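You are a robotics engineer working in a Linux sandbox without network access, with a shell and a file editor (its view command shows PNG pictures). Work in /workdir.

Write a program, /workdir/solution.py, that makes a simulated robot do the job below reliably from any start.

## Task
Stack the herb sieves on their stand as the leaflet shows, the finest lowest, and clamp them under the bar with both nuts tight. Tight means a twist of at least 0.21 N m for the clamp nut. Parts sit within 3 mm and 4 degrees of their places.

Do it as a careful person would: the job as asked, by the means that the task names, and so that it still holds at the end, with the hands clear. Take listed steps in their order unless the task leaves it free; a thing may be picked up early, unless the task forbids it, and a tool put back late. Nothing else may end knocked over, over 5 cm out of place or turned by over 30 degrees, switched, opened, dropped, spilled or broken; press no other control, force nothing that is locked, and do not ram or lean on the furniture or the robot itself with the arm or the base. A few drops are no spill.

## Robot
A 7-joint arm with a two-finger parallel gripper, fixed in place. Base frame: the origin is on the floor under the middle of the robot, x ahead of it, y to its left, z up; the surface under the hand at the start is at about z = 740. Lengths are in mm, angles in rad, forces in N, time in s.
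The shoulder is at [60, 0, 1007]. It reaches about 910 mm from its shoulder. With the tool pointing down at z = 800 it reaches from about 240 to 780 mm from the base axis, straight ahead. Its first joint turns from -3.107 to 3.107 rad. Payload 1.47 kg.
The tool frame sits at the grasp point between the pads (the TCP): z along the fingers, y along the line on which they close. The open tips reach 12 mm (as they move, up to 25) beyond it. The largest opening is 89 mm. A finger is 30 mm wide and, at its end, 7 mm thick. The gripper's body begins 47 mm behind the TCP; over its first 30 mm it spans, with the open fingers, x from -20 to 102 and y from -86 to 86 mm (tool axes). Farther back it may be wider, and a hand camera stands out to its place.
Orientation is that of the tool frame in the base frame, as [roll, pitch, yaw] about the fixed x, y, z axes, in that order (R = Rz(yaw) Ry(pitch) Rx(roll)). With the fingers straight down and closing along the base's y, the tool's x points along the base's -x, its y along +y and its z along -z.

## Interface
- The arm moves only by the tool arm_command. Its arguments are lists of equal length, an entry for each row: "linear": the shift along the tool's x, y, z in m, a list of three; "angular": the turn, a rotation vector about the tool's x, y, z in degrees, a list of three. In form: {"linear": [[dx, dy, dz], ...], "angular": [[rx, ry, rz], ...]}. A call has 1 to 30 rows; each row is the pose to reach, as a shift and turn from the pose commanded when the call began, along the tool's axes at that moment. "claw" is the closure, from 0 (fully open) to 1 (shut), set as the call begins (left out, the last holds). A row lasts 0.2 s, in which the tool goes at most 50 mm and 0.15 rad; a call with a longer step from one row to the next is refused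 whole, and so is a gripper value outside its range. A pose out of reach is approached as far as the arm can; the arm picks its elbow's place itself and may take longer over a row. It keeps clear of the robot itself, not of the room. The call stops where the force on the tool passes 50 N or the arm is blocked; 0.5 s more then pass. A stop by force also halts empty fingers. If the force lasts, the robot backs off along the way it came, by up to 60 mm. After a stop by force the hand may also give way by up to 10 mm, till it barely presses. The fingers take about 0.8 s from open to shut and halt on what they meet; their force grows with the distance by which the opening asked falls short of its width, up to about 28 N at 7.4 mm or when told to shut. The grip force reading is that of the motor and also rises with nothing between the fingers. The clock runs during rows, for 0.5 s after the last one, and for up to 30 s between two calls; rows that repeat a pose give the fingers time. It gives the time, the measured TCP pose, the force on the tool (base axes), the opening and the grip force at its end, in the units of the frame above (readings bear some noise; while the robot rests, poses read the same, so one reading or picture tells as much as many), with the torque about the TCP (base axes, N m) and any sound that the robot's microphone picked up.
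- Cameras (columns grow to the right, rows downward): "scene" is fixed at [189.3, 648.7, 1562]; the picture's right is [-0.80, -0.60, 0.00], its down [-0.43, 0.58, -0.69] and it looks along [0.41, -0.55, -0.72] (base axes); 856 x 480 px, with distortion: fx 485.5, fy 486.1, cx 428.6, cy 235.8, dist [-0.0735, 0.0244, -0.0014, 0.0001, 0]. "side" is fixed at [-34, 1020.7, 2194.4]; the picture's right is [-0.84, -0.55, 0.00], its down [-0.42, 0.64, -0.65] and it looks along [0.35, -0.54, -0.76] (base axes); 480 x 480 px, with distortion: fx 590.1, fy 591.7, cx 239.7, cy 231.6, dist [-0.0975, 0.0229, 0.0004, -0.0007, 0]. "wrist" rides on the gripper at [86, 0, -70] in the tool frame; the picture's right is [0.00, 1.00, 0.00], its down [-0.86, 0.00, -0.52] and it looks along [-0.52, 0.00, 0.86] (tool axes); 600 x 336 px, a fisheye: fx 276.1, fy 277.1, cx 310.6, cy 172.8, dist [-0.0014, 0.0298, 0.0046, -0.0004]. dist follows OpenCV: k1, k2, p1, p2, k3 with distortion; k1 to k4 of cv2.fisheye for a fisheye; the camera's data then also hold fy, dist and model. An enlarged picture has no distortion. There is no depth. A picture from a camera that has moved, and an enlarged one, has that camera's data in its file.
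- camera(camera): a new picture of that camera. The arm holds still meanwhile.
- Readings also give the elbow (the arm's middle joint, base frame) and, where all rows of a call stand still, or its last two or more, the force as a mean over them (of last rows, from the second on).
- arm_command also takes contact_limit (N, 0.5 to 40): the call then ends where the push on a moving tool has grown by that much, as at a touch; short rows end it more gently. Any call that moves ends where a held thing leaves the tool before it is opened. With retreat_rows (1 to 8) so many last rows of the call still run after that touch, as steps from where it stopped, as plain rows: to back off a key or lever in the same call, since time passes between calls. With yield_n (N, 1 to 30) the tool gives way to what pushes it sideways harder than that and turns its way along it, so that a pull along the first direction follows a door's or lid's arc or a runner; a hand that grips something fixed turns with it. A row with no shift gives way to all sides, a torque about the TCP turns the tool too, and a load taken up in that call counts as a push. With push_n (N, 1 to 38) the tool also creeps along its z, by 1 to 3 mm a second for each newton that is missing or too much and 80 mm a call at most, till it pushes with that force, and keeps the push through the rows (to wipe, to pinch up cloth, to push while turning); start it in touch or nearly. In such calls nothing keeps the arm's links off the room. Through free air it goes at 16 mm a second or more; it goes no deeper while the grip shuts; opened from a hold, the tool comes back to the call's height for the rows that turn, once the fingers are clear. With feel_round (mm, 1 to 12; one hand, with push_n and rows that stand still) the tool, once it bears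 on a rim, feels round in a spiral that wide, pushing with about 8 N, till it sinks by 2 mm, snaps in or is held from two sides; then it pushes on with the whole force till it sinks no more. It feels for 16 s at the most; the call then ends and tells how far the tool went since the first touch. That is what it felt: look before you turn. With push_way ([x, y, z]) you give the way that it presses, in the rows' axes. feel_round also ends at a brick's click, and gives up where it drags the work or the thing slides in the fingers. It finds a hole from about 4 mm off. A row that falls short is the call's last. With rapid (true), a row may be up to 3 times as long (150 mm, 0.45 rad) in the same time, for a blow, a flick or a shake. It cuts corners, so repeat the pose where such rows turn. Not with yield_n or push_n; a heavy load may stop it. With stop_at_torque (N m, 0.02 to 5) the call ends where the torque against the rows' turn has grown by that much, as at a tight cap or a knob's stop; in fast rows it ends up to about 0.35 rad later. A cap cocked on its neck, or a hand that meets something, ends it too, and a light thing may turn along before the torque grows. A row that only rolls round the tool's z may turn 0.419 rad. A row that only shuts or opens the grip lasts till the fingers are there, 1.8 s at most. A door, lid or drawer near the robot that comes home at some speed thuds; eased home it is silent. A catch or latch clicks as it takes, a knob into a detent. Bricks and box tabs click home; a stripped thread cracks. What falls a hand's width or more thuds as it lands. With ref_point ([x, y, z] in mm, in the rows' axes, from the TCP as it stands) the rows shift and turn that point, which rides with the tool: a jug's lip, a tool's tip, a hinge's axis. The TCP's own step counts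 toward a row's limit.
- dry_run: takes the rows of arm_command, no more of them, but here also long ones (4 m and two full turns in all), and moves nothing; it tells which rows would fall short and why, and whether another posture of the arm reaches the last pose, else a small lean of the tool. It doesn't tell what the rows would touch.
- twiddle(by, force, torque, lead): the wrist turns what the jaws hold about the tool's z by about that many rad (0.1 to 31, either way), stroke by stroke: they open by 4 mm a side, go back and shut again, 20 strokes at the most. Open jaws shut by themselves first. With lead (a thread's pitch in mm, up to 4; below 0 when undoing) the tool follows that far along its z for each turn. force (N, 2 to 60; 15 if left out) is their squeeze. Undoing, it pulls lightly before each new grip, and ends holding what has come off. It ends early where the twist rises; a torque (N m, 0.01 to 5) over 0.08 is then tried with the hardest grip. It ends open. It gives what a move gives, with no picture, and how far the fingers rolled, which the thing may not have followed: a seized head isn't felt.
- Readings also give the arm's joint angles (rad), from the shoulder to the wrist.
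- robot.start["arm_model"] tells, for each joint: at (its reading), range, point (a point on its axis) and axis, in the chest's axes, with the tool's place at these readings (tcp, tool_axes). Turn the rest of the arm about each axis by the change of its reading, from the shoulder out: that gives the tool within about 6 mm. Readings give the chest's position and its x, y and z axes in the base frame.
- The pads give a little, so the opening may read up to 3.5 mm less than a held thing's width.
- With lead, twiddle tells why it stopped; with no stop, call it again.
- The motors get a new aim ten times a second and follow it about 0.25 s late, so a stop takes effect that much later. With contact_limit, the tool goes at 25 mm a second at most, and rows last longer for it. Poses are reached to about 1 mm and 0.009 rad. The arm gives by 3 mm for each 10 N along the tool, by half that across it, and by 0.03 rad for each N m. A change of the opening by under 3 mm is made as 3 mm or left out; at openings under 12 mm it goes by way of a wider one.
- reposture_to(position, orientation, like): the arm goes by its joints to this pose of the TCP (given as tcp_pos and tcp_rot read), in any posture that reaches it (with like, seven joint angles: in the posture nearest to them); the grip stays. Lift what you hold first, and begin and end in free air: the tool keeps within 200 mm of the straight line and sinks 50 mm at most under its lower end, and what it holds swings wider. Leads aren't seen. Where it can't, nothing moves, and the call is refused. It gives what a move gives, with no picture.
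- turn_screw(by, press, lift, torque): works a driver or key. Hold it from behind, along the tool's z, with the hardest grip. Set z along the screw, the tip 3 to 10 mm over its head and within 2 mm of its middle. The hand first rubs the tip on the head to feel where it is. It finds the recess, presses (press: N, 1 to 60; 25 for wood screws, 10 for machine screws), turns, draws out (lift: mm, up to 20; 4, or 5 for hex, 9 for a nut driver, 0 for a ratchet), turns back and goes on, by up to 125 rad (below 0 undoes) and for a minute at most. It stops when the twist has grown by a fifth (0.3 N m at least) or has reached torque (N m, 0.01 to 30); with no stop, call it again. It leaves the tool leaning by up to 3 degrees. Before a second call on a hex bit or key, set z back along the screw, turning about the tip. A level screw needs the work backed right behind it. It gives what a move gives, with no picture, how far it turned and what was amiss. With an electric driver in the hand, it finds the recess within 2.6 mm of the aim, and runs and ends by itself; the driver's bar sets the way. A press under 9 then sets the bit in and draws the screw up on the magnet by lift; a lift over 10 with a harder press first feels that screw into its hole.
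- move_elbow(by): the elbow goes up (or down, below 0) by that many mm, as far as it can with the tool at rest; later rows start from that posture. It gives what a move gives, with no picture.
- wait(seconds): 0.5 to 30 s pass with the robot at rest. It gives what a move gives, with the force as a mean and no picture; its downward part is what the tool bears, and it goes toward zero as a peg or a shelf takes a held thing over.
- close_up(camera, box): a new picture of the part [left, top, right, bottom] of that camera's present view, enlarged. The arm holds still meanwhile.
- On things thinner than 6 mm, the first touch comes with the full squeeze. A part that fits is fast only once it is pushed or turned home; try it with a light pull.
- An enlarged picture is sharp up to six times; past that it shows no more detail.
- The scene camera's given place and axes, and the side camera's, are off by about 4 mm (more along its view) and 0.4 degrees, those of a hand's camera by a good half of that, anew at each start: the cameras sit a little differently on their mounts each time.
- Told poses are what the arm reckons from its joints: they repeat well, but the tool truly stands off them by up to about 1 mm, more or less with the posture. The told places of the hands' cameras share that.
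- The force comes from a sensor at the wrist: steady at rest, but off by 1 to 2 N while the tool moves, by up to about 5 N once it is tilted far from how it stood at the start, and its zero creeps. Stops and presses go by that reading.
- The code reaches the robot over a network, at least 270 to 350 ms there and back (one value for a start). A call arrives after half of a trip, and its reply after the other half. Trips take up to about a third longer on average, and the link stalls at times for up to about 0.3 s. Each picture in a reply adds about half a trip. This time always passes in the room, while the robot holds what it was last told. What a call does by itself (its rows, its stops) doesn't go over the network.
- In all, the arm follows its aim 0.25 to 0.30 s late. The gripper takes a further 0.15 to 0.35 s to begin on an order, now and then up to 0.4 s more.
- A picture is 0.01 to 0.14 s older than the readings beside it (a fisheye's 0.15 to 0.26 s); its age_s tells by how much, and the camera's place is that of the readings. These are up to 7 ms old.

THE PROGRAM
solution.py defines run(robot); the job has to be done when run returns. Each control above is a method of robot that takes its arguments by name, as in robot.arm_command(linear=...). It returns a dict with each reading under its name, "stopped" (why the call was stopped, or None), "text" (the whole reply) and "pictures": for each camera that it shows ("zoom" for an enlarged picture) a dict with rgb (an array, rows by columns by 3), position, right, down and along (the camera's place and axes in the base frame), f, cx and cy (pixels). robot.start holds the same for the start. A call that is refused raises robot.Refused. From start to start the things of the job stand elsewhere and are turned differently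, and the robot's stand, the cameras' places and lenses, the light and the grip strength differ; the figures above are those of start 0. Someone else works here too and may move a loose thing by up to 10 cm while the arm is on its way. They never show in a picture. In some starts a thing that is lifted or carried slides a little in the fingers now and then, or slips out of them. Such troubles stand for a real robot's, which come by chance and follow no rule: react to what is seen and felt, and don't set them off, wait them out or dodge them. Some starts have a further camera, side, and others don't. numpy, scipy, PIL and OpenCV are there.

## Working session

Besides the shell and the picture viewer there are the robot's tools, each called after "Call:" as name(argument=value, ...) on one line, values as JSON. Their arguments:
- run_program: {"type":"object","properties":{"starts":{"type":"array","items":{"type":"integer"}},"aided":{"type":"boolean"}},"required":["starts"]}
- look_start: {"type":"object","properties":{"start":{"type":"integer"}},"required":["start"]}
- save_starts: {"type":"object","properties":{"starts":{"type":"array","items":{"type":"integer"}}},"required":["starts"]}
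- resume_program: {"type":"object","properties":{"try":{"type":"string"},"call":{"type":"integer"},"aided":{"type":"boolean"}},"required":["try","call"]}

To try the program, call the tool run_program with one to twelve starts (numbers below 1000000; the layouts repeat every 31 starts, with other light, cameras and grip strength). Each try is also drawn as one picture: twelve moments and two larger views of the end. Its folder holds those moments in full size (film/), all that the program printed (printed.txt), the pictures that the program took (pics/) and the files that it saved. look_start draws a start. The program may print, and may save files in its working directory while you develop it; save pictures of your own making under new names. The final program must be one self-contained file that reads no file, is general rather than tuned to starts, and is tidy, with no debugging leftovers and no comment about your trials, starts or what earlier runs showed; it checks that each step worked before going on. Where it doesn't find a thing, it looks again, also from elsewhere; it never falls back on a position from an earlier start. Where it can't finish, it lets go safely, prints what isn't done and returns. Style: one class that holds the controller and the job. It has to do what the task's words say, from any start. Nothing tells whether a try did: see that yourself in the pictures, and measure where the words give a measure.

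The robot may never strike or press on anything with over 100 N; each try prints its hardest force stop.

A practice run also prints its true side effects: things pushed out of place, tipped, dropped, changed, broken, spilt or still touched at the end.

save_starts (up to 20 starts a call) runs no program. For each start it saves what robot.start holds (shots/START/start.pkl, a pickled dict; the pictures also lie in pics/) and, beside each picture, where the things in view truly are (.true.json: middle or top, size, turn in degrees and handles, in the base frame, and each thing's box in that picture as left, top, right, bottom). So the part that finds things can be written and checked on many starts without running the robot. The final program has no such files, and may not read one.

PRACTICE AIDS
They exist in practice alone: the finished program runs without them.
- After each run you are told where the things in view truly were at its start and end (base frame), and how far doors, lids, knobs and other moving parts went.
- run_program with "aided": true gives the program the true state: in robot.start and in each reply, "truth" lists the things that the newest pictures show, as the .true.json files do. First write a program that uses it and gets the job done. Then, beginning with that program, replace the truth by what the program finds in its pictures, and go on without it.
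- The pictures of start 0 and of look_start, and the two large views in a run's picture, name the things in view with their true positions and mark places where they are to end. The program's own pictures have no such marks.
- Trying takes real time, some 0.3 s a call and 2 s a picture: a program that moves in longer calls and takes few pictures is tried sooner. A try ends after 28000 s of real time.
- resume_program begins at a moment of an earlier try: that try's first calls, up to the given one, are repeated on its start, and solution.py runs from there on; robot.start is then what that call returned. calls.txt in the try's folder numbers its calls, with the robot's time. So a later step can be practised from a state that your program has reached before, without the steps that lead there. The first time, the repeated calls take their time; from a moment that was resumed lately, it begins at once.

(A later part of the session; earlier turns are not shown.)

```bash
cd /workdir && wc -l dev/*.py && sed -n 1,420p dev/sol.py
```

```text
    74 dev/dbg.py
    28 dev/e1.py
    30 dev/e2.py
    45 dev/e3.py
    18 dev/e4.py
    44 dev/e5.py
    16 dev/e6.py
    13 dev/exp.py
    63 dev/lib0.py
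    15 dev/mont.py
     2 dev/noclamp.py
    19 dev/off.py
   263 dev/p1.py
    26 dev/sm.py
   885 dev/sol.py
   796 dev/sol_v1.py
   882 dev/sol_v2.py
   111 dev/vis.py
    38 dev/vt.py
  3368 total
"""Stacks the herb sieves on their stand and clamps them under the bar with both nuts.

Lengths are in mm and angles in degrees. A pose is a 4 x 4 matrix; a thing's frame sits in the middle of its foot.
"""
import itertools

import cv2
import numpy as np
from numpy.linalg import inv, norm
from scipy.ndimage import gaussian_filter1d
from scipy.optimize import least_squares
from scipy.spatial.transform import Rotation


def pose(position=(0, 0, 0), turn=(0, 0, 0)):
    T = np.eye(4)
    T[:3, :3] = Rotation.from_rotvec(turn, degrees=True).as_matrix()
    T[:3, 3] = position
    return T


def hand(position, yaw, lean=0.0):
    """The tool pointing down, its camera toward yaw and its fingers leaning that way."""
    return pose(position, (0, 0, yaw)) @ pose(turn=(180, 0, 0)) @ pose(turn=(0, lean, 0))


def raised(T, by):
    return pose((0, 0, by)) @ T


def moved(T, points):
    return np.asarray(points, float) @ T[:3, :3].T + T[:3, 3]


def turn_of(T):
    return Rotation.from_matrix(T[:3, :3]).as_rotvec(degrees=True)


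def heading(T):
    return np.degrees(np.arctan2(T[1, 0], T[0, 0]))


def slant(T):
    return np.degrees(np.arccos(min(1.0, abs(T[2, 2]))))


def wrapped(angle):
    return (angle + 180) % 360 - 180


def circle(radius, z, facing=0, x=0.0):
    """Outline samples of a level circle: point, way along it, and the way from which it shows (0: from all)."""
    a = np.linspace(0, 2 * np.pi, max(16, int(1.6 * radius)), endpoint=False)
    c, s, o = np.cos(a), np.sin(a), np.zeros_like(a)
    return np.c_[x + radius * c, radius * s, z + o, -s, c, o, facing * c, facing * s, o]


def rounded(length, width, corner, z, facing):
    """Outline samples of a level rectangle with round corners."""
    a, b = length / 2 - corner, width / 2 - corner
    arcs = circle(corner, z, facing)
    arcs[:, :2] += np.where(arcs[:, :2] >= 0, 1, -1) * [a, b]
    xs, ys = np.linspace(-a, a, int(a / 2) + 1), np.linspace(-b, b, int(b / 1.5) + 2)
    sides = [(x, s * width / 2, z, 1, 0, 0, 0, s * facing, 0) for s in (1, -1) for x in xs]
    ends = [(s * length / 2, y, z, 0, 1, 0, s * facing, 0, 0) for s in (1, -1) for y in ys]
    return np.vstack([arcs, sides, ends])


def carried(T, outline):
    return np.c_[moved(T, outline[:, :3]), outline[:, 3:6] @ T[:3, :3].T, outline[:, 6:] @ T[:3, :3].T]


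def beyond(x, y, length, width, corner):
    """How far a point lies outside a rectangle with round corners (below 0: inside)."""
    u, v = abs(x) - length / 2 + corner, abs(y) - width / 2 + corner
    return np.hypot(np.maximum(u, 0), np.maximum(v, 0)) + np.minimum(np.maximum(u, v), 0) - corner


def ring(inner, outer):
    return lambda x, y: (np.hypot(x, y) >= inner) & (np.hypot(x, y) <= outer)


def band(length, width, inner, outer, across=0):
    return lambda x, y: abs(beyond(x, y - across, length, width, 0) - (inner + outer) / 2) <= (outer - inner) / 2


def filled(box, step):
    """Points on a box (x from, to, y from, to, z from, to)."""
    axes = [np.linspace(box[i], box[i + 1], int(np.ceil((box[i + 1] - box[i]) / step)) + 1) for i in (0, 2, 4)]
    points = np.stack(np.meshgrid(*axes), -1).reshape(-1, 3)
    return points[((points == points.min(0)) | (points == points.max(0))).any(1)]


def finger_tip(opening):
    return np.sqrt(55 ** 2 - (opening / 2 - 9) ** 2) - 30


def finger_boxes(opening):
    h, tip = opening / 2, finger_tip(opening)
    one = np.array([(-16, 16, h, h + 8, tip - 22, tip), (-16, 16, h, h + 15, tip - 40, tip - 18),
                    (-12, 12, h, h + 28, tip - 58, tip - 38), (-12, 12, h, h + 44, -80, tip - 54)])
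    return np.vstack([one, one[:, [0, 1, 3, 2, 4, 5]] * [1, 1, -1, -1, 1, 1]])


def project(view, points):
    """The pixels of points in a picture of the hand's fisheye camera."""
    c = (points - view['T'][:3, 3]) @ view['T'][:3, :3]
    k = view['dist']
    r = np.hypot(c[..., 0], c[..., 1]) + 1e-9
    t = np.minimum(np.arctan2(r, c[..., 2]), 1.6)
    q = t * t
    g = t * (1 + q * (k[0] + q * (k[1] + q * (k[2] + q * k[3])))) / r
    return np.stack([view['f'] * c[..., 0] * g + view['cx'], view['fy'] * c[..., 1] * g + view['cy']], -1)


def sample(image, uv):
    flat = np.clip(uv, -9, 9999).astype(np.float32).reshape(-1, uv.shape[-2], 2)
    out = cv2.remap(image, flat[..., 0], flat[..., 1], cv2.INTER_LINEAR)
    return out.reshape(uv.shape[:-1] + image.shape[2:])


def masked(view, bodies):
    """The view without the pixels that these convex bodies, given as points, cover."""
    hidden = np.zeros(view['seen'].shape, np.uint8)
    for points in bodies:
        cv2.fillConvexPoly(hidden, cv2.convexHull(np.round(project(view, points)).astype(np.int32)), 1)
    return dict(view, seen=view['seen'] * (1 - cv2.dilate(hidden, np.ones((5, 5), np.uint8))))


TABLE = 740.0
SIEVES = ('blue', 'green', 'yellow', 'red')
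CUPS = ('pan',) + SIEVES
ROD, ROD_TOP, BAR_TOP, PITCH = 70.0, 185.0, 174.6, 1.25
# The twist (N m) asked in each round of tightening; the last ones are for a grip that slips sooner.
TWISTS = (0.32,) * 7 + (0.28, 0.28, 0.25, 0.25)
# Height of each part's foot over the table once it is seated, in the leaflet's order.
SEAT = dict(pan=19.0, blue=45.0, green=71.0, yellow=97.0, red=123.0, lid=149.5, bar=160.0, nut=182.0)
# Length, width, corner radius and height.
SIZE = dict({cup: (100, 100, 50, 33) for cup in CUPS}, lid=(100, 100, 50, 11), bar=(172, 32, 12, 15),
            nut=(30, 30, 15, 16), stand=(184, 124, 16, 18))
# Width between the pads, opening on the way in, and height of the finger ends over the part's foot.
GRIP = dict({cup: (5.2, 22, 16.5) for cup in CUPS}, lid=(18, 44, 14.5), bar=(32, 56, 4), nut=(29.6, 52, 4))
WALL = 47.6
HAND_BOXES = [(-24, 24, -52, 52, -85, -47), (-40, 40, -52, 52, -150, -85), (-46, 46, -46, 46, -290, -150),
              (78, 110, -15, 15, -98, -64), (36, 100, -10, 10, -150, -95), (-66, -30, -24, 24, -145, -88)]
ARM_REACH, TOOL_LENGTH, WRIST_OFFSET = 640.0, 247.0, 76.0
CAMERA_MOUNT = pose((85.6, 0, -69.6), (0, -31.15, 0)) @ pose(turn=(0, 0, 90))

FAR, ANY, NEAR = -1, 0, 1
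CUP_OUTLINE = np.vstack([circle(50, 33), circle(47.6, 33), circle(50, 7, NEAR)])
OUTLINE = dict(
    {cup: CUP_OUTLINE for cup in CUPS},
    lid=np.vstack([circle(49.6, 10.5), circle(8.6, 33, FAR), circle(9, 10.5, NEAR)]),
    bar=np.vstack([rounded(172, 32, 12, 15, FAR), rounded(172, 32, 12, 0, NEAR)]),
    nut=np.vstack([circle(14.3, 16), circle(4.85, 16)]),
    stand=np.vstack([rounded(184, 124, 16, 17.3, FAR), circle(47.1, 25.6, NEAR), circle(53.6, 25.6, FAR)]))
STAND_FOOT = rounded(184, 124, 16, 2, NEAR)
TIPS = [circle(3, ROD_TOP, x=x) for x in (ROD, -ROD)]
# What things look like from above: regions at a height, each with a colour that it has (1) or lacks (-1).
PATTERN = dict(
    stand=[('dark', 1, 17, band(184, 124, -99, -6)), ('dark', -1, 10, band(184, 124, 12, 24))],
    leaflet=[('grey', 1, 0, band(420, 40, -99, 0, -24)), ('wood', 1, 0, band(420, 24, -99, 0, 16)),
             ('wood', 1, 0, lambda x, y: (abs(abs(x) - 235) < 14) & (abs(y) < 14))],
    **{colour: [(colour, 1, 33, ring(44, 49)), (colour, 1, 12, ring(43, 49)), (colour, -1, 20, ring(66, 74))]
       for colour in SIEVES},
    lid=[('black', 1, 22, ring(0, 6)), ('metal', 1, 10, ring(26, 45)), ('metal', -1, 10, ring(56, 64))],
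    bar=[('black', 1, 15, band(172, 32, -99, -4)), ('black', -1, 8, band(172, 32, 10, 18))],
    pan=[('metal', 1, 33, ring(0, 14)), ('metal', 1, 33, ring(14, 45)), ('metal', -1, 25, ring(62, 70))],
    nut=[('grey', 1, 16, ring(7, 12)), ('grey', -1, 16, ring(20, 28))])
CELL = 3.0
MAP_X, MAP_Y = np.mgrid[200:1000:CELL, -750:750:CELL]


class SieveStacker:
    """Finds the parts with the hand's camera, stacks them on the stand and tightens the nuts."""

    def __init__(self, robot):
        self.robot = robot
        self.state = robot.start
        self.shoulder = np.add(robot.start['chest position'], robot.start['arm_model']['point'][0])
        self.tool = self.reading()
        self.fix = np.eye(4)
        self.body = np.vstack([filled(box, 14) for box in HAND_BOXES])
        self.stand = self.leaflet = self.held = self.in_hand = None
        self.stand_lost = False
        self.loose = []
        self.stacked = []
        self.nuts = {}

    # ---------------------------------------------------------------- moving

    def reading(self):
        return pose(self.state['tcp_pos'], Rotation.from_euler('xyz', self.state['tcp_rot']).as_rotvec(degrees=True))

    def call(self, control, aim=None, **arguments):
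        """Runs a control and keeps track of the commanded pose, which is steadier than the read one."""
        try:
            self.state = getattr(self.robot, control)(**arguments)
        except self.robot.Refused:
            return False
        start, self.tool = self.tool, self.reading()
        if aim is not None:
            way = aim[:3, 3] - start[:3, 3]
            if self.state['stopped']:
                aim = pose(way * (way @ (self.tool - aim)[:3, 3]) / (way @ way + 1e-9)) @ aim
            error = inv(aim) @ self.tool
            if norm(error[:3, 3]) < 6 and norm(turn_of(error)) < 1.5:
                self.tool = aim
        return not self.state['stopped']

    def bearing(self, T):
        return np.degrees(np.arctan2(*(T[:3, 3] - self.shoulder)[1::-1]))

    def roll(self, T):
        """How far the last joint has to turn the camera away from facing outward."""
        middle = -np.degrees(self.state['joint angles'][6]) / 8
        return middle + wrapped(heading(T) - self.bearing(T) - middle)

    def follow(self, poses, rows=30, **options):
        """Goes through these tool poses, one a row. False if a call was stopped."""
        for first in range(0, len(poses), rows):
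            batch = poses[first:first + rows]
            steps = [inv(self.tool) @ T for T in batch]
            if not self.call('arm_command', batch[-1], linear=[(T[:3, 3] / 1000).tolist() for T in steps],
                             angular=[turn_of(T).tolist() for T in steps], **options):
                return False
        return True

    def line(self, start, goal, step, swing):
        """Poses on the straight way, at most step and swing apart, rolling the way that the last joint allows."""
        roll = self.roll(goal) - self.roll(start)
        yaw = roll + self.bearing(goal) - self.bearing(start)
        lean = turn_of(inv(pose(turn=(0, 0, yaw)) @ start) @ goal)
        shift = goal[:3, 3] - start[:3, 3]
        count = int(max(norm(shift) / step, (abs(yaw) + norm(lean)) / swing)) + 1
        return [pose(start[:3, 3] + k * shift, (0, 0, k * yaw)) @ pose(-start[:3, 3]) @ start @ pose(turn=k * lean)
                for k in np.linspace(0, 1, count + 1)[1:]]

    def move(self, goal, **options):
        poses = self.line(self.tool, goal, *((30, 7) if self.held else (45, 8)))
        return self.follow(poses, rows=22, **options)

    def feel(self, goal, limit, step=5.0):
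        """Moves slowly toward goal. True if it touched something on the way."""
        return not self.follow(self.line(self.tool, goal, step, 3), contact_limit=limit)

    def set_fingers(self, opening):
        self.follow([self.tool] * 2, claw=float(np.clip(1 - opening / 89, 0, 1)))

    def holding(self):
        return self.held is not None and abs(self.state['opening'] - GRIP[self.held][0]) < 3.5

    def wrist(self, T):
        """Where the arm's wrist stands when it is as near to the shoulder as it can be."""
        back = T[:3, 3] - TOOL_LENGTH * T[:3, 2]
        across = np.cross(T[:3, 2], np.cross(self.shoulder - back, T[:3, 2]))
        return back + WRIST_OFFSET * across / norm(across)

    def reachable(self, T):
        return norm(self.wrist(T) - self.shoulder) < ARM_REACH and abs(self.roll(T)) < 155

    def obstacles(self, without=None):
        """The things on the table as upright prisms: a pose and a size each."""
        things = [thing for thing in self.loose if thing is not without] + [('stand', self.stand)]
        things += [(kind, self.seat(kind)) for kind in self.stacked]
        prisms = [(T, SIZE[kind]) for kind, T in things] + [(T, (18, 18, 9, 33)) for kind, T in things if kind == 'lid']
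        prisms += [(self.stand @ pose((x, 0, 0)), (8, 8, 4, ROD_TOP)) for x in (ROD, -ROD)]
        if self.stand_lost:
            prisms.append((self.stand, (360, 330, 150, ROD_TOP)))
        return prisms + [(self.seat('nut', x), SIZE['nut']) for x in self.nuts]

    def gaps(self, points, without=None):
        """How far each point is from the nearest thing on the table."""
        gaps = np.full(len(points), 200.0)
        for T, size in self.obstacles(without):
            x, y, z = moved(inv(T), points).T
            gaps = np.minimum(gaps, np.maximum(beyond(x, y, *size[:3]), z - size[3]))
        if self.leaflet is not None:
            x, y, z = moved(inv(self.leaflet), points).T
            gaps = np.minimum(gaps, np.maximum.reduce([abs(x) - 235, 0.9 * (y + z / 2), z - 270]))
        return gaps

    @staticmethod
    def hull(kind):
        length, width, corner, height = SIZE[kind]
        return np.vstack([rounded(length, width, corner, z, ANY)[:, :3] for z in (0, height)])

    def clearance(self, poses, opening, without=None):
        """The least gap that hand, forearm and held part keep to the things on the table at these tool poses."""
        points = [self.body] + [filled(box, 9) for box in finger_boxes(opening)]
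        if self.held:
            points.append(moved(self.in_hand, self.hull(self.held)))
        points = np.vstack([moved(T, np.vstack(points)) for T in poses])
        arm = np.vstack([np.linspace(self.wrist(T), self.shoulder, 20)[:10] for T in poses])
        return min(self.gaps(points[points[:, 2] < TABLE + 300], without).min(initial=200),
                   self.gaps(arm, without).min() - 50)

    def passable(self, start, goal):
        poses = [start] + self.line(start, goal, 18, 9)
        return all(map(self.reachable, poses[1:])) and self.clearance(poses, self.state['opening']) > 10

    def crossing(self, start, goal):
        """The corners of a way that goes up, across and down, no higher than it has to, or None."""
        if self.passable(start, goal):
            return [goal]
        low, high = sorted((start[2, 3], goal[2, 3]))
        for z in np.r_[np.arange(high, TABLE + 380, 20), np.arange(high - 30, low, -30), low]:
            corners = [raised(T, z - T[2, 3]) for T in (start, goal)]
            if self.passable(*corners):
                return corners + [goal]
        return None

    def travel(self, *goals):
        """Goes over and round the things on the table to whichever of these poses is easiest to get to."""
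        start, routes = self.tool, []
        for goal in filter(self.reachable, goals):
            aside = 140 * goal[:3, 1] * [1, 1, 0]
            inward = [pose((self.shoulder - T[:3, 3]) * [0.25, 0.25, 0]) @ T for T in (start, goal)]
            for via in ([], [pose(aside) @ goal], [pose(-aside) @ goal], inward[:1], inward[1:]):
                stops = [start] + via + [goal]
                legs = [self.crossing(a, b) for a, b in zip(stops, stops[1:])]
                if all(legs):
                    corners = sum(legs, [])
                    climb = max(T[2, 3] for T in corners + [start]) - max(start[2, 3], goal[2, 3])
                    routes.append((climb + 40 * len(via) + 0.15 * abs(self.roll(goal)), corners))
                    if climb <= 40:
                        break
        if not routes:
            raise RuntimeError('there is no free way for the arm')
        corners = min(routes, key=lambda route: route[0])[1]
        return all(self.move(corner) for corner in corners if norm(corner - self.tool) > 2 or corner is corners[-1])

    def rise(self):
        """Takes the empty hand straight up, out of the way of everything."""
        start = self.tool
        poses = []
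        for z in np.arange(start[2, 3] + 30, TABLE + 320, 30):
            T = raised(poses[-1] if poses else start, 30)
            for _ in range(6):
                if norm(self.wrist(T) - self.shoulder) > ARM_REACH:
                    T = pose((self.shoulder - T[:3, 3]) * [0.007, 0.007, 0]) @ T
            poses.append(T)
        self.follow(poses)

    def swing_to(self, goal):
        """Takes the empty hand to a high pose, with the elbow straight up."""
        self.rise()
        like = np.radians([self.bearing(goal), 0, 0, 100, 0, 60, -self.roll(goal)])
        if not self.call('reposture_to', goal, position=goal[:3, 3].tolist(), like=like.tolist(),
                         orientation=Rotation.from_matrix(goal[:3, :3]).as_euler('xyz').tolist()):
            self.move(goal)

    def look_down(self, T, height):
        """A picture from above a place."""
        way = (T[:3, 3] - self.shoulder)[:2]
        place = self.shoulder[:2] + way * np.clip(norm(way) - 70, 330, 590) / norm(way)
        self.swing_to(hand((*place, TABLE + height), self.bearing(T), 31))
        return self.look()

    # ---------------------------------------------------------------- seeing

    @staticmethod
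    def camera_pose(picture):
        T = np.eye(4)
        T[:3] = np.transpose([picture['right'], picture['down'], picture['along'], picture['position']])
        return T

    def look(self):
        """Takes a picture, and draws the tool's pose toward the one that the camera's data tell."""
        view = self.view_of(self.robot.camera(camera='wrist')['pictures']['wrist'])
        error = inv(self.tool) @ view['tool']
        self.tool = self.tool @ pose(0.6 * error[:3, 3], 0.6 * turn_of(error))
        return view

    def view_of(self, picture):
        """A picture of the hand's camera with its corrected pose, its colours, and the fingers masked out."""
        told = self.camera_pose(picture)
        rows, cols = np.indices(picture['rgb'].shape[:2])
        seen = (np.hypot(cols - picture['cx'], rows - picture['cy']) < 1.05 * picture['f']).astype(np.float32)
        seen[:3] = seen[-3:] = seen[:, :3] = seen[:, -3:] = 0
        view = dict(picture, rgb=picture['rgb'].astype(np.float32), told=told, T=told @ self.fix, seen=seen,
                    tool=told @ inv(CAMERA_MOUNT))
        view = masked(view, [moved(view['tool'], filled(box, 15)) for box in finger_boxes(self.state['opening'])])
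        return dict(view, colours=self.colours(view))

    @staticmethod
    def colours(view):
        """For each colour a picture of how well each pixel has it, from -1 to 1, judged against the table's wood."""
        log = np.log(cv2.GaussianBlur(view['rgb'], (0, 0), 0.7) + 4)
        a, b, light = log[..., 0] - log[..., 1], log[..., 1] - log[..., 2], log.mean(2)
        table = (view['seen'] > 0) & (a > 0.14) & (a < 0.5) & (b > 0.22) & (b < 0.7)
        if table.any():
            a, b, light = (x - np.median(x[table]) for x in (a, b, light))
        greyness, tint = -(0.24 * a + 0.36 * b) / 0.187, abs(0.36 * a - 0.24 * b) / 0.433
        neutral = np.minimum.reduce([(greyness - 0.5) / 0.15, (1.8 - greyness) / 0.2, (0.17 - tint) / 0.05])
        margins = dict(
            wood=np.minimum(0.17 - np.hypot(a, 0.8 * b), light + 1.1) / 0.06,
            grey=np.minimum(neutral, (light + 0.55) / 0.15),
            metal=np.minimum(neutral, (light + 0.95) / 0.15),
            dark=np.minimum((greyness - 0.45) / 0.15, (-0.15 - light) / 0.15),
            black=np.minimum((greyness - 0.3) / 0.15, (-0.5 - light) / 0.15),
            blue=np.minimum(-0.55 - b, -0.3 - a) / 0.08,
            green=np.minimum(-0.42 - a, b + 0.3) / 0.08,
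            yellow=np.minimum.reduce([b - 0.25, 0.15 - a, a + 0.33]) / 0.08,
            red=(a - 0.25) / 0.08)
        return {name: (np.clip(margin, -1, 1) * view['seen']).astype(np.float32) for name, margin in margins.items()}

    @staticmethod
    def candidates(view, kind, floor=TABLE):
        """The places at a height that match a thing's pattern, best first, each with its score."""
        maps = [sample(view['colours'][colour], project(view, np.dstack([MAP_X, MAP_Y, 0 * MAP_X + floor + z]))) * sign
                for colour, sign, z, _ in PATTERN[kind]]
        yaws, half = dict(bar=(range(0, 180, 6), 108), stand=(range(0, 180, 6), 147),
                          leaflet=(range(60, 121, 3), 255)).get(kind, ([0], 75))
        u, v = np.mgrid[-half:half + 1:CELL, -half:half + 1:CELL]
        scores = []
        for yaw in np.radians(yaws):
            x, y = np.cos(yaw) * u + np.sin(yaw) * v, np.cos(yaw) * v - np.sin(yaw) * u
            kernels = [region(x, y) / region(x, y).sum() for *_, region in PATTERN[kind]]
            parts = [cv2.filter2D(m, -1, k, borderType=cv2.BORDER_CONSTANT) for m, k in zip(maps, kernels)]
```

```bash
cd /workdir && sed -n 420,885p dev/sol.py
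```

```text
            parts = [cv2.filter2D(m, -1, k, borderType=cv2.BORDER_CONSTANT) for m, k in zip(maps, kernels)]
            scores.append((np.mean(parts, 0) + np.min(parts, 0)) / 2)
        score, turn = np.max(scores, 0), np.argmax(scores, 0)
        found = []
        while score.max() > 0.3 and len(found) < 8:
            cell = np.unravel_index(score.argmax(), score.shape)
            found.append((score[cell], pose((MAP_X[cell], MAP_Y[cell], floor), (0, 0, yaws[turn[cell]]))))
            score[np.hypot(MAP_X - MAP_X[cell], MAP_Y - MAP_Y[cell]) < (28 if kind == 'nut' else 70)] = -1
        return found

    @staticmethod
    def showing(view, outline, T):
        """The samples of an outline that the thing's own body leaves in sight."""
        return outline[((moved(inv(T), view['T'][:3, 3]) - outline[:, :3]) * outline[:, 6:]).sum(1) >= 0]

    def edges(self, view, outline, T, reach):
        """For each outline sample the strongest edge within reach (pixels) along its normal."""
        outline = self.showing(view, outline, T)
        uv = project(view, moved(T, outline[:, :3]))
        along = project(view, moved(T, outline[:, :3] + 0.2 * outline[:, 3:6])) - uv
        along /= norm(along, axis=1)[:, None] + 1e-9
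        normal = along[:, ::-1] * [1, -1]
        offsets = np.arange(-np.ceil(reach) - 3, np.ceil(reach) + 3.1, 0.5)
        line = uv[:, None] + offsets[:, None] * normal[:, None]
        colour = sum(sample(view['rgb'], line + k * along[:, None]) for k in (-1.5, -0.5, 0.5, 1.5)) / 4
        slope = 2 * gaussian_filter1d(colour, 1.6, axis=1, order=1)
        grey = slope.mean(2, keepdims=True)
        strength = np.sqrt(grey[..., 0] ** 2 + 4 * ((slope - grey) ** 2).mean(2))
        peak = (strength >= np.roll(strength, 1, 1)) & (strength > np.roll(strength, -1, 1)) & (abs(offsets) <= reach)
        best = np.argmax(peak * strength * (1 - 0.5 * (offsets / reach) ** 2), 1).clip(1, len(offsets) - 2)
        i = np.arange(len(uv))
        a, b, c = strength[i, best - 1], strength[i, best], strength[i, best + 1]
        shift = offsets[best] + np.clip(0.25 * (a - c) / np.minimum(a - 2 * b + c, -1e-6), -0.5, 0.5)
        seen = sample(view['seen'], uv[None])[0] > 0.99
        weight = np.clip((b / (colour.mean((1, 2)) + 15) - 0.015) / 0.04, 0, 1) * peak[i, best] * seen
        return dict(view=view, points=outline[:, :3], uv=uv + shift[:, None] * normal, normal=normal,
                    weight=weight, seen=seen)

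    @staticmethod
    def misfit(edges, T, fix=None):
        view = edges['view'] if fix is None else dict(edges['view'], T=edges['view']['told'] @ fix)
        return ((project(view, moved(T, edges['points'])) - edges['uv']) * edges['normal']).sum(1) * edges['weight']

    def search(self, view, outline, T, spread):
        """Tries a grid of poses round T. Gives the offsets that lie best on the picture's edges, and the grid's step."""
        outline = self.showing(view, outline, T)
        pixel = norm(moved(T, outline[:, :3].mean(0)) - view['T'][:3, 3]) / view['f']
        lever = np.repeat([1, np.radians(norm(outline[:, :2], axis=1).max())], 3)
        step = pixel
        while np.prod(2 * np.floor(spread * lever / step) + 1) > 3000:
            step *= 1.1
        grid = np.array(list(itertools.product(*[np.arange(-n, n + 1) * step / k
                                                 for n, k in zip(np.floor(spread * lever / step), lever)])))
        log = np.log(cv2.GaussianBlur(view['rgb'], (0, 0), 0.8) + 15)
        gy, gx = np.gradient(2 * log - log.mean(2, keepdims=True), axis=(0, 1))
        lie = np.dstack([(gy * gy - gx * gx).mean(2), -2 * (gx * gy).mean(2)])
        lie *= (view['seen'] / ((gx * gx + gy * gy).mean(2) + 0.06 ** 2))[..., None]
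        lie = cv2.GaussianBlur(lie, (0, 0), 0.5 * step / pixel)
        turns = Rotation.from_rotvec(grid[:, 3:], degrees=True).as_matrix().transpose(0, 2, 1)
        ahead = outline[:, :3] + 0.2 * outline[:, 3:6]
        uv, uv2 = (project(view, moved(T, p @ turns + grid[:, None, :3])) for p in (outline[:, :3], ahead))
        angle = 2 * np.arctan2(uv2[..., 1] - uv[..., 1], uv2[..., 0] - uv[..., 0])
        score = (sample(lie, uv) * np.dstack([np.cos(angle), np.sin(angle)])).sum(2).mean(1)
        best = []
        while len(best) < 3 and score.max() > 0:
            best.append(grid[score.argmax()])
            score[abs((grid - best[-1]) * lever).max(1) < 2.5 * step] = 0
        return best, step / pixel

    def fit(self, view, outline, T, spread):
        """Fits an outline that lies within spread (three shifts, three turns) of T.

        Gives the pose and the share of the outline that the picture bears out."""
        spread = np.array(spread, float)
        offsets, coarse = self.search(view, outline, T, spread)
        axes, fits = np.eye(6)[:, spread > 0], []

        def placed(x):
            return T @ pose(*np.split(axes @ x, 2))

        for x in np.array(offsets + [np.zeros(6)]) @ axes:
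            for reach in (0.7 * coarse + 1.2, 1.8, 1.5):
                edges = self.edges(view, outline, placed(x), reach)
                x = least_squares(lambda x: np.r_[self.misfit(edges, placed(x)), x / (spread @ axes)], x,
                                  loss='soft_l1', f_scale=0.3, xtol=1e-3).x
            closeness = np.exp(-(self.misfit(edges, placed(x)) / (edges['weight'] + 1e-6) / 1.2) ** 2)
            support = (closeness * np.minimum(2 * edges['weight'], 1)).sum()
            fits.append((placed(x), support / max(edges['seen'].sum(), 0.35 * len(closeness))))
        return max(fits, key=lambda fit: fit[1])

    def detect(self, views, kinds):
        """Looks for these kinds of things on the table and notes where they are. Gives the kinds that it saw."""
        seen = []
        for kind in [kind for kind in PATTERN if kind in kinds]:
            found = []
            for view in views:
                for score, T in self.candidates(view, kind):
                    if kind == 'leaflet':
                        found.append((score, T))
                    elif kind == 'stand' or self.vacant(T, kind):
                        T, share = self.fit(view, OUTLINE[kind], T, (12, 12, 0, 0, 0, 5 * (kind in ('bar', 'stand'))))
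                        if share > (0.75 if kind in ('nut', 'lid') else 0.45):
                            found.append((score + share - norm(T[:2, 3] - view['T'][:2, 3]) / 1000, T))
            found = [T for _, T in sorted(found, key=lambda entry: -entry[0])]
            if not found:
                continue
            seen.append(kind)
            if kind in ('stand', 'leaflet'):
                setattr(self, kind, found[0])
                continue
            kept = []
            for T in found + [T for other, T in self.loose if other == kind]:
                if len(kept) < self.wanted(kind) and all(norm(T[:2, 3] - K[:2, 3]) > 26 for K in kept):
                    kept.append(T)
            self.loose = [thing for thing in self.loose if thing[0] != kind] + [(kind, T) for T in kept]
        return seen

    def vacant(self, T, kind):
        """Whether no thing of another kind is known to stand at this place."""
        others = [thing for thing in self.loose + [('stand', self.stand)] if thing[0] != kind and thing[1] is not None]
        if self.leaflet is not None:
            x, y, _ = moved(inv(self.leaflet), T[:3, 3])
            if abs(x) < 200 and y < 0:
                return False
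        return all(beyond(*moved(inv(K), T[:3, 3])[:2], *SIZE[other][:3]) > 6 for other, K in others)

    def wanted(self, kind):
        return 2 - len(self.nuts) if kind == 'nut' else int(kind not in self.stacked)

    def missing(self):
        kinds = [kind for kind, _ in self.loose]
        return [kind for kind in SEAT if kinds.count(kind) < self.wanted(kind)] + ['stand'] * (self.stand is None)

    def survey(self):
        """Looks the whole table over, and from further places while something is missing."""
        self.loose = []
        side = 1 if self.tool[1, 3] > 0 else -1
        views = []
        for x, lean, places in ((560, 31, (380, 0, -400)), (400, 25, (-250, 200)), (600, 40, (220, -220))):
            for y in places:
                self.swing_to(hand((x, side * y, TABLE + 375), 0, lean))
                views.append(self.look())
            self.detect(views, self.missing() + ['leaflet'] * (self.leaflet is None))
            if not self.missing():
                return

    def calibrate(self):
        """Finds the camera's true place on the hand from four views of the stand, taken from all sides."""
        self.swing_to(hand((*self.stand[:2, 3], TABLE + 300), self.bearing(self.stand) - 135))
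        found = []
        for roll in (-135, -45, 45, 135):
            self.move(hand((*self.stand[:2, 3], TABLE + 265), self.bearing(self.stand) + roll))
            view = self.look()
            T, share = self.fit(view, OUTLINE['stand'], self.stand, (16, 16, 6, 0, 0, 2))
            if share < 0.5:
                return False
            found.append(self.edges(view, OUTLINE['stand'], T, 2.0))
            for tip in TIPS:
                at, share = self.fit(view, tip, T, (4, 4, 0, 0, 0, 0))
                if share > 0.6:
                    found.append(self.edges(view, tip, at, 1.5))
        start, views = self.stand, list({id(edges['view']): edges['view'] for edges in found}.values())
        x, doubt = np.zeros(12), np.array([3, 3, 5, 0.3, 0.3, 0.3, 20, 20, 0.3, 0.15, 0.15, 5])
        for _ in range(3):
            x = least_squares(lambda x: np.concatenate([self.misfit(edges, start @ pose(x[6:9], x[9:]),
                                                                    pose(x[:3], x[3:6])) for edges in found] + [x / doubt]),
                              x, loss='soft_l1', f_scale=0.3).x
            self.fix, self.stand = pose(x[:3], x[3:6]), start @ pose(x[6:9], x[9:])
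            found = [self.edges(dict(view, T=view['told'] @ self.fix), np.vstack([OUTLINE['stand']] + TIPS),
                                self.stand, 1.5) for view in views]
        return True

    def seat(self, kind, x=0.0):
        return self.stand @ pose((x, 0, SEAT[kind]))

    def fit_stand(self, view, T, spread):
        """Fits the stand by what the stack, the rods and the nuts leave of it in sight."""
        bodies = [moved(T @ pose((0, 0, SEAT[kind])), self.hull(kind)) for kind in self.stacked]
        bodies += [moved(T @ pose((x, 0, z)), self.hull('nut')) for x, z in self.nuts.items()]
        bodies += [moved(T, filled((x - 4, x + 4, -4, 4, z, z + 40), 40)) for x in (ROD, -ROD) for z in range(25, 180, 40)]
        return self.fit(masked(view, bodies), np.vstack([OUTLINE['stand'], STAND_FOOT]), T, spread)

    def see_stand(self, view):
        """Measures the stand again. True if it, or else the top of the stack, is where it was."""
        if self.held:
            view = masked(view, [moved(view['tool'] @ self.in_hand, self.hull(self.held))])
        T, share = self.fit_stand(view, self.stand, (4, 4, 0, 0, 0, 1.5))
        if share > 0.6:
            self.stand = T
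        for top in self.stacked[-1:] if share < 0.45 else []:
            share = self.fit(view, OUTLINE[top], self.seat(top), (2, 2, 0, 0, 0, 2 * (top == 'bar')))[1]
        self.stand_lost = share < 0.45
        return not self.stand_lost

    def find_stand(self):
        """Finds the stand again after it has been moved, by its own looks or by the top of the stack."""
        top = self.stacked[-1] if self.stacked else 'stand'
        for aside in (0, 120, -120):
            view = self.look_down(pose((0, aside, 0)) @ self.stand, 375)
            for _, T in self.candidates(view, top, TABLE + SEAT.get(top, 0))[:3]:
                T = self.fit(view, OUTLINE[top], T, (10, 10, 0, 0, 0, 5 * (top in ('bar', 'stand'))))[0]
                fits = [self.fit_stand(view, pose((*T[:2, 3], TABLE), (0, 0, heading(self.stand) + yaw)), (3, 3, 0, 0, 0, 8))
                        for yaw in range(-60, 61, 15)]
                T, share = max(fits, key=lambda fit: fit[1])
                if share > 0.6:
                    self.stand, self.stand_lost = T, False
                    return
        raise RuntimeError('the stand is not to be seen')

    def see_held(self, view):
        """Measures how the held part sits in the fingers."""
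        spread = (8, 0.5, 8, 1, 8, 1 if self.held == 'bar' else 0)
        T, share = self.fit(view, OUTLINE[self.held], view['tool'] @ self.in_hand, spread)
        if share > 0.45:
            self.in_hand = inv(view['tool']) @ T
        return share > 0.45

    # ---------------------------------------------------------------- handling

    def locate(self, kind):
        """Looks down on a loose part of this kind, and searches the table if it has gone. Gives its entry."""
        for _ in range(3):
            places = [T for other, T in self.loose if other == kind]
            if places and self.detect([self.look_down(places[0], 320)], [kind]):
                return next(thing for thing in self.loose if thing[0] == kind)
            self.survey()
        raise RuntimeError(f'the {kind} part is not to be seen')

    def grips(self, kind, T):
        """All the ways to take a part: the tool's pose, and whether the part can go to the stand in that grip."""
        width, _, height = GRIP[kind]
        yaws = (0, 180) if kind == 'bar' else np.arange(0, 360, 15) + self.bearing(T) - heading(T)
        spots = [(0, WALL), (0, -WALL)] if kind in CUPS else [(0, 0), (40, 0), (-40, 0)] if kind == 'bar' else [(0, 0)]
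        for yaw, spot, lean in itertools.product(yaws, spots, (0, 15, 25, 35, 45, 55)):
            end = (*spot, height + 15 * np.sin(np.radians(lean)) - lean / 30)
            tool = T @ pose(turn=(0, 0, yaw)) @ hand(end, 0, lean) @ pose((min(lean / 3, 10), 0, -finger_tip(width)))
            yield raised(tool, -min(lean / 3, 10) * np.sin(np.radians(lean))), lean + abs(spot[0]) / 4

    def plan_grip(self, thing):
        """The grip that leans least and keeps the hand farthest from other things."""
        kind, T = thing
        best = None
        for tool, awkward in self.grips(kind, T):
            cost = 12 * (awkward > 0) + awkward / 3 + abs(self.roll(tool)) / 60
            if (best is None or cost < best[0]) and self.reachable(tool) and self.reachable(raised(tool, 55)):
                gap = self.clearance([tool], GRIP[kind][1], without=thing)
                cost += max(0, 30 - gap) / 4 + 3 * max(0, 9 - gap)
                if gap > 0 and (best is None or cost < best[0]):
                    best = cost, tool, awkward == 0
        if best is None:
            raise RuntimeError(f'the hand cannot get at the {kind} part')
        return best[1:]

    def pick(self, thing, tool):
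        """Takes a part, looking on the way down and before closing whether it is still there."""
        kind, T = thing
        self.set_fingers(GRIP[kind][1])
        height = 50 - GRIP[kind][2]
        if not self.travel(raised(tool, height)):
            return False
        for down in (False, True):
            if down and self.feel(tool, 5):
                return False
            seen, share = self.fit(self.look(), OUTLINE[kind], T, (8, 8, 0, 0, 0, 3 * (kind == 'bar')))
            if share < 0.5 or (down and norm(seen[:2, 3] - T[:2, 3]) > 4):
                return False
            tool, T = seen @ inv(T) @ tool, seen
            self.move(raised(tool, 0 if down else height))
        self.set_fingers(0)
        self.held = kind
        if not self.holding():
            return False
        self.loose = [other for other in self.loose if other is not thing]
        self.in_hand = inv(self.tool) @ T
        if kind != 'bar':
            self.in_hand = self.in_hand @ pose(turn=(0, 0, heading(tool) - heading(T)))
        return self.move(raised(self.tool, 48)) and self.holding()

    def let_go(self):
        """Opens the fingers a little and takes them straight up."""
        if self.held:
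            self.set_fingers(GRIP[self.held][0] + 13)
        self.held = None
        self.move(raised(self.tool, 40))

    def set_down(self):
        """Stands the held part on a free spot of the table that is easy to reach."""
        kind, here = self.held, self.tool @ self.in_hand
        spots = []
        for turn, radius in itertools.product(range(-40, 41, 4), range(400, 661, 20)):
            way = self.bearing(here) + turn
            if abs(way) <= max(abs(self.bearing(here)), 30):
                T = pose((*self.shoulder[:2], TABLE), (0, 0, way)) @ pose((radius, 0, 0), (0, 0, self.roll(here)))
                gap = self.gaps(moved(T, np.vstack([self.hull(kind), [0, 0, 0]]))).min()
                spots.append((norm(T[:2, 3] - here[:2, 3]) + 8 * max(0, 50 - gap), T))
        for _, T in sorted(spots, key=lambda spot: spot[0]):
            tool = T @ inv(self.in_hand)
            if self.reachable(tool) and self.clearance([tool], GRIP[kind][1]) > 8:
                if self.travel(raised(tool, 48)) and self.move(raised(tool, 18)):
                    self.feel(raised(tool, -6), 4, 2.5)
                self.loose.insert(0, (kind, T))
                return
        raise RuntimeError(f'there is no free spot for the {kind} part')

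    def fetch(self, kind):
        """Takes a part in the grip that suits the stand; one that lies awkwardly is first brought nearer."""
        for _ in range(8):
            thing = self.locate(kind)
            tool, plain = self.plan_grip(thing)
            if self.pick(thing, tool):
                if plain:
                    return True
                self.set_down()
            self.let_go()
        raise RuntimeError(f'the {kind} part could not be picked up')

    def lower(self, x=0.0):
        """Carries the held part over the stand and lowers it into its seat. True if it went home."""
        kind = self.held
        depth = dict(bar=ROD_TOP - SEAT['bar'], nut=ROD_TOP - SEAT['nut']).get(kind, 7)
        yaws = [self.bearing(self.seat(kind, x)) + 148 - heading(self.stand)] if kind == 'nut' else [0, 180]

        def tool(yaw, offset):
            return self.seat(kind, x) @ pose(offset, (0, 0, yaw)) @ inv(self.in_hand)

        if not self.travel(*[tool(yaw, (0, 0, depth + 22)) for yaw in yaws]):
            return False
        yaw = min(yaws, key=lambda yaw: abs(wrapped(heading(tool(yaw, (0, 0, 0))) - heading(self.tool))))
        for u, v in [(0, 0), (0, 0), (1, 0), (-1, 0), (0, 1), (0, -1), (1.4, 1.4), (-1.4, -1.4), (1.4, -1.4), (-1.4, 1.4)]:
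            view = self.look()
            if not (self.holding() and self.see_held(view) and self.see_stand(view)):
                return False
            if not self.move(tool(yaw, (u, v, depth + 4))):
                return False
            self.feel(tool(yaw, (u, v, -5)), 5, 2.0)
            if not self.holding():
                return False
            if (inv(self.seat(kind, x)) @ self.tool @ self.in_hand)[2, 3] < min(3, depth / 2):
                return True
            self.move(tool(yaw, (u, v, depth + 18)))
        return False

    def inspect(self, kind):
        """Looks for a part on the stand with the empty hand. Gives its pose, or None."""
        for _ in range(2):
            if self.stand_lost:
                self.find_stand()
            place = (*self.stand[:2, 3], TABLE + max(SEAT[kind] + 110, 170))
            kept = hand(place, heading(self.tool))
            self.travel(kept if self.reachable(kept) else hand(place, self.bearing(self.stand)))
            view = self.look()
            for spread in ((2, 2, 6, 5, 5, 0), (14, 14, 10, 12, 12, 4 * (kind == 'bar'))):
                T, share = self.fit(view, OUTLINE[kind], self.seat(kind), spread)
                if share > 0.55 and T[2, 3] > self.seat(kind)[2, 3] - 5:
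                    self.see_stand(masked(view, [moved(T, self.hull(kind))]))
                    self.stand_lost = False
                    return T
            if self.see_stand(view):
                break
        return None

    def stack(self, kind):
        """Puts a part in its seat; one that comes to lie askew on the stand is taken up and seated again."""
        found = None
        for _ in range(6):
            if self.fetch(kind) if found is None else self.pick((kind, found), self.plan_grip((kind, found))[0]):
                if not self.lower() and self.holding():
                    self.set_down()
            self.let_go()
            found = self.inspect(kind)
            if found is not None:
                error = inv(self.seat(kind)) @ found
                if norm(error[:2, 3]) < 3 and abs(error[2, 3]) < 3.5 and slant(error) < 3:
                    self.stacked.append(kind)
                    return
        raise RuntimeError(f'the {kind} part does not sit in its place')

    def start_nut(self, x):
        """Puts a nut on a rod and turns it until its thread holds against a light pull."""
        for _ in range(5):
            self.fetch('nut')
            if self.lower(x):
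                nut, turns = self.tool @ self.in_hand, -np.linspace(0, 300, 39)[1:]
                self.follow([nut @ pose((0, 0, PITCH * a / 360), (0, 0, a)) @ inv(self.in_hand) for a in turns], rows=19)
                if self.feel(raised(self.tool, 5), 4, 1.0) and self.holding():
                    self.nuts[x] = SEAT['nut'] + PITCH * turns[-1] / 360
                    self.let_go()
                    return
            if self.holding():
                self.set_down()
            self.let_go()
            if self.stand_lost:
                self.find_stand()
        raise RuntimeError('a nut does not take on its thread')

    def see_nut(self, x):
        """Goes above a nut on its rod and measures how far it stands off the bar."""
        for _ in range(2):
            nut = self.stand @ pose((x, 0, self.nuts[x]))
            self.travel(raised(hand(nut[:3, 3], self.bearing(nut)), 62))
            view = self.look()
            if self.see_stand(view):
                T, share = self.fit(view, OUTLINE['nut'], self.stand @ pose((x, 0, self.nuts[x])), (1, 1, 6, 0, 0, 0))
                if share > 0.5:
                    return T[2, 3] - TABLE - BAR_TOP
            self.find_stand()
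        raise RuntimeError('a nut is not to be seen on its rod')

    def screw(self, x, turns, twist):
        """Turns a nut on by so many turns at most. True if it stood up to the twist and hardly went farther."""
        self.see_nut(x)
        nut = self.stand @ pose((x, 0, self.nuts[x]))
        if self.feel(raised(hand(nut[:3, 3], self.bearing(nut)), GRIP['nut'][2] + finger_tip(GRIP['nut'][0])), 5):
            raise RuntimeError('the fingers do not get round a nut')
        self.call('twiddle', by=2 * np.pi * turns, lead=PITCH, torque=twist)
        rolled, reason = self.state.get('fingers rolled', 0) / (2 * np.pi), self.state['stopped'] or ''
        self.nuts[x] = max(BAR_TOP, self.nuts[x] - PITCH * rolled)
        self.move(raised(self.tool, 33))
        return 'torque asked' in reason and rolled < 0.1

    def clamp(self):
        """Runs the nuts down in turn, so that they meet the bar together, until neither gives any more."""
        firm = 0
        for twist, x in itertools.product(TWISTS, self.nuts):
            turns = np.clip((self.nuts[x] - BAR_TOP) / PITCH, 1.5, 2.6)
            firm = firm + 1 if self.screw(x, turns, twist) else 0
            if firm == 2:
                break
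        else:
            raise RuntimeError('the nuts do not come tight')
        if max(self.see_nut(x) for x in self.nuts) > 3:
            raise RuntimeError('a nut is stuck above the bar')

    # ---------------------------------------------------------------- the job

    def work(self):
        for _ in range(3):
            self.stand = None
            self.survey()
            if self.stand is not None and self.calibrate():
                break
        else:
            raise RuntimeError('the stand is not to be seen')
        for kind in CUPS + ('lid', 'bar'):
            self.stack(kind)
        for x in (ROD, -ROD):
            self.start_nut(x)
        self.clamp()

    def run(self):
        try:
            self.work()
        except RuntimeError as problem:
            left = [f'seat the {kind} part' for kind in SEAT if kind != 'nut' and kind not in self.stacked]
            print(f'Stopped: {problem}. Not done:', ', '.join(left + ['tighten both nuts']))
            if self.holding():
                try:
                    self.set_down()
                except RuntimeError:
                    self.feel(raised(self.tool, TABLE - self.tool[2, 3]), 3)
            self.let_go()
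        self.rise()


def run(robot):
    SieveStacker(robot).run()
```

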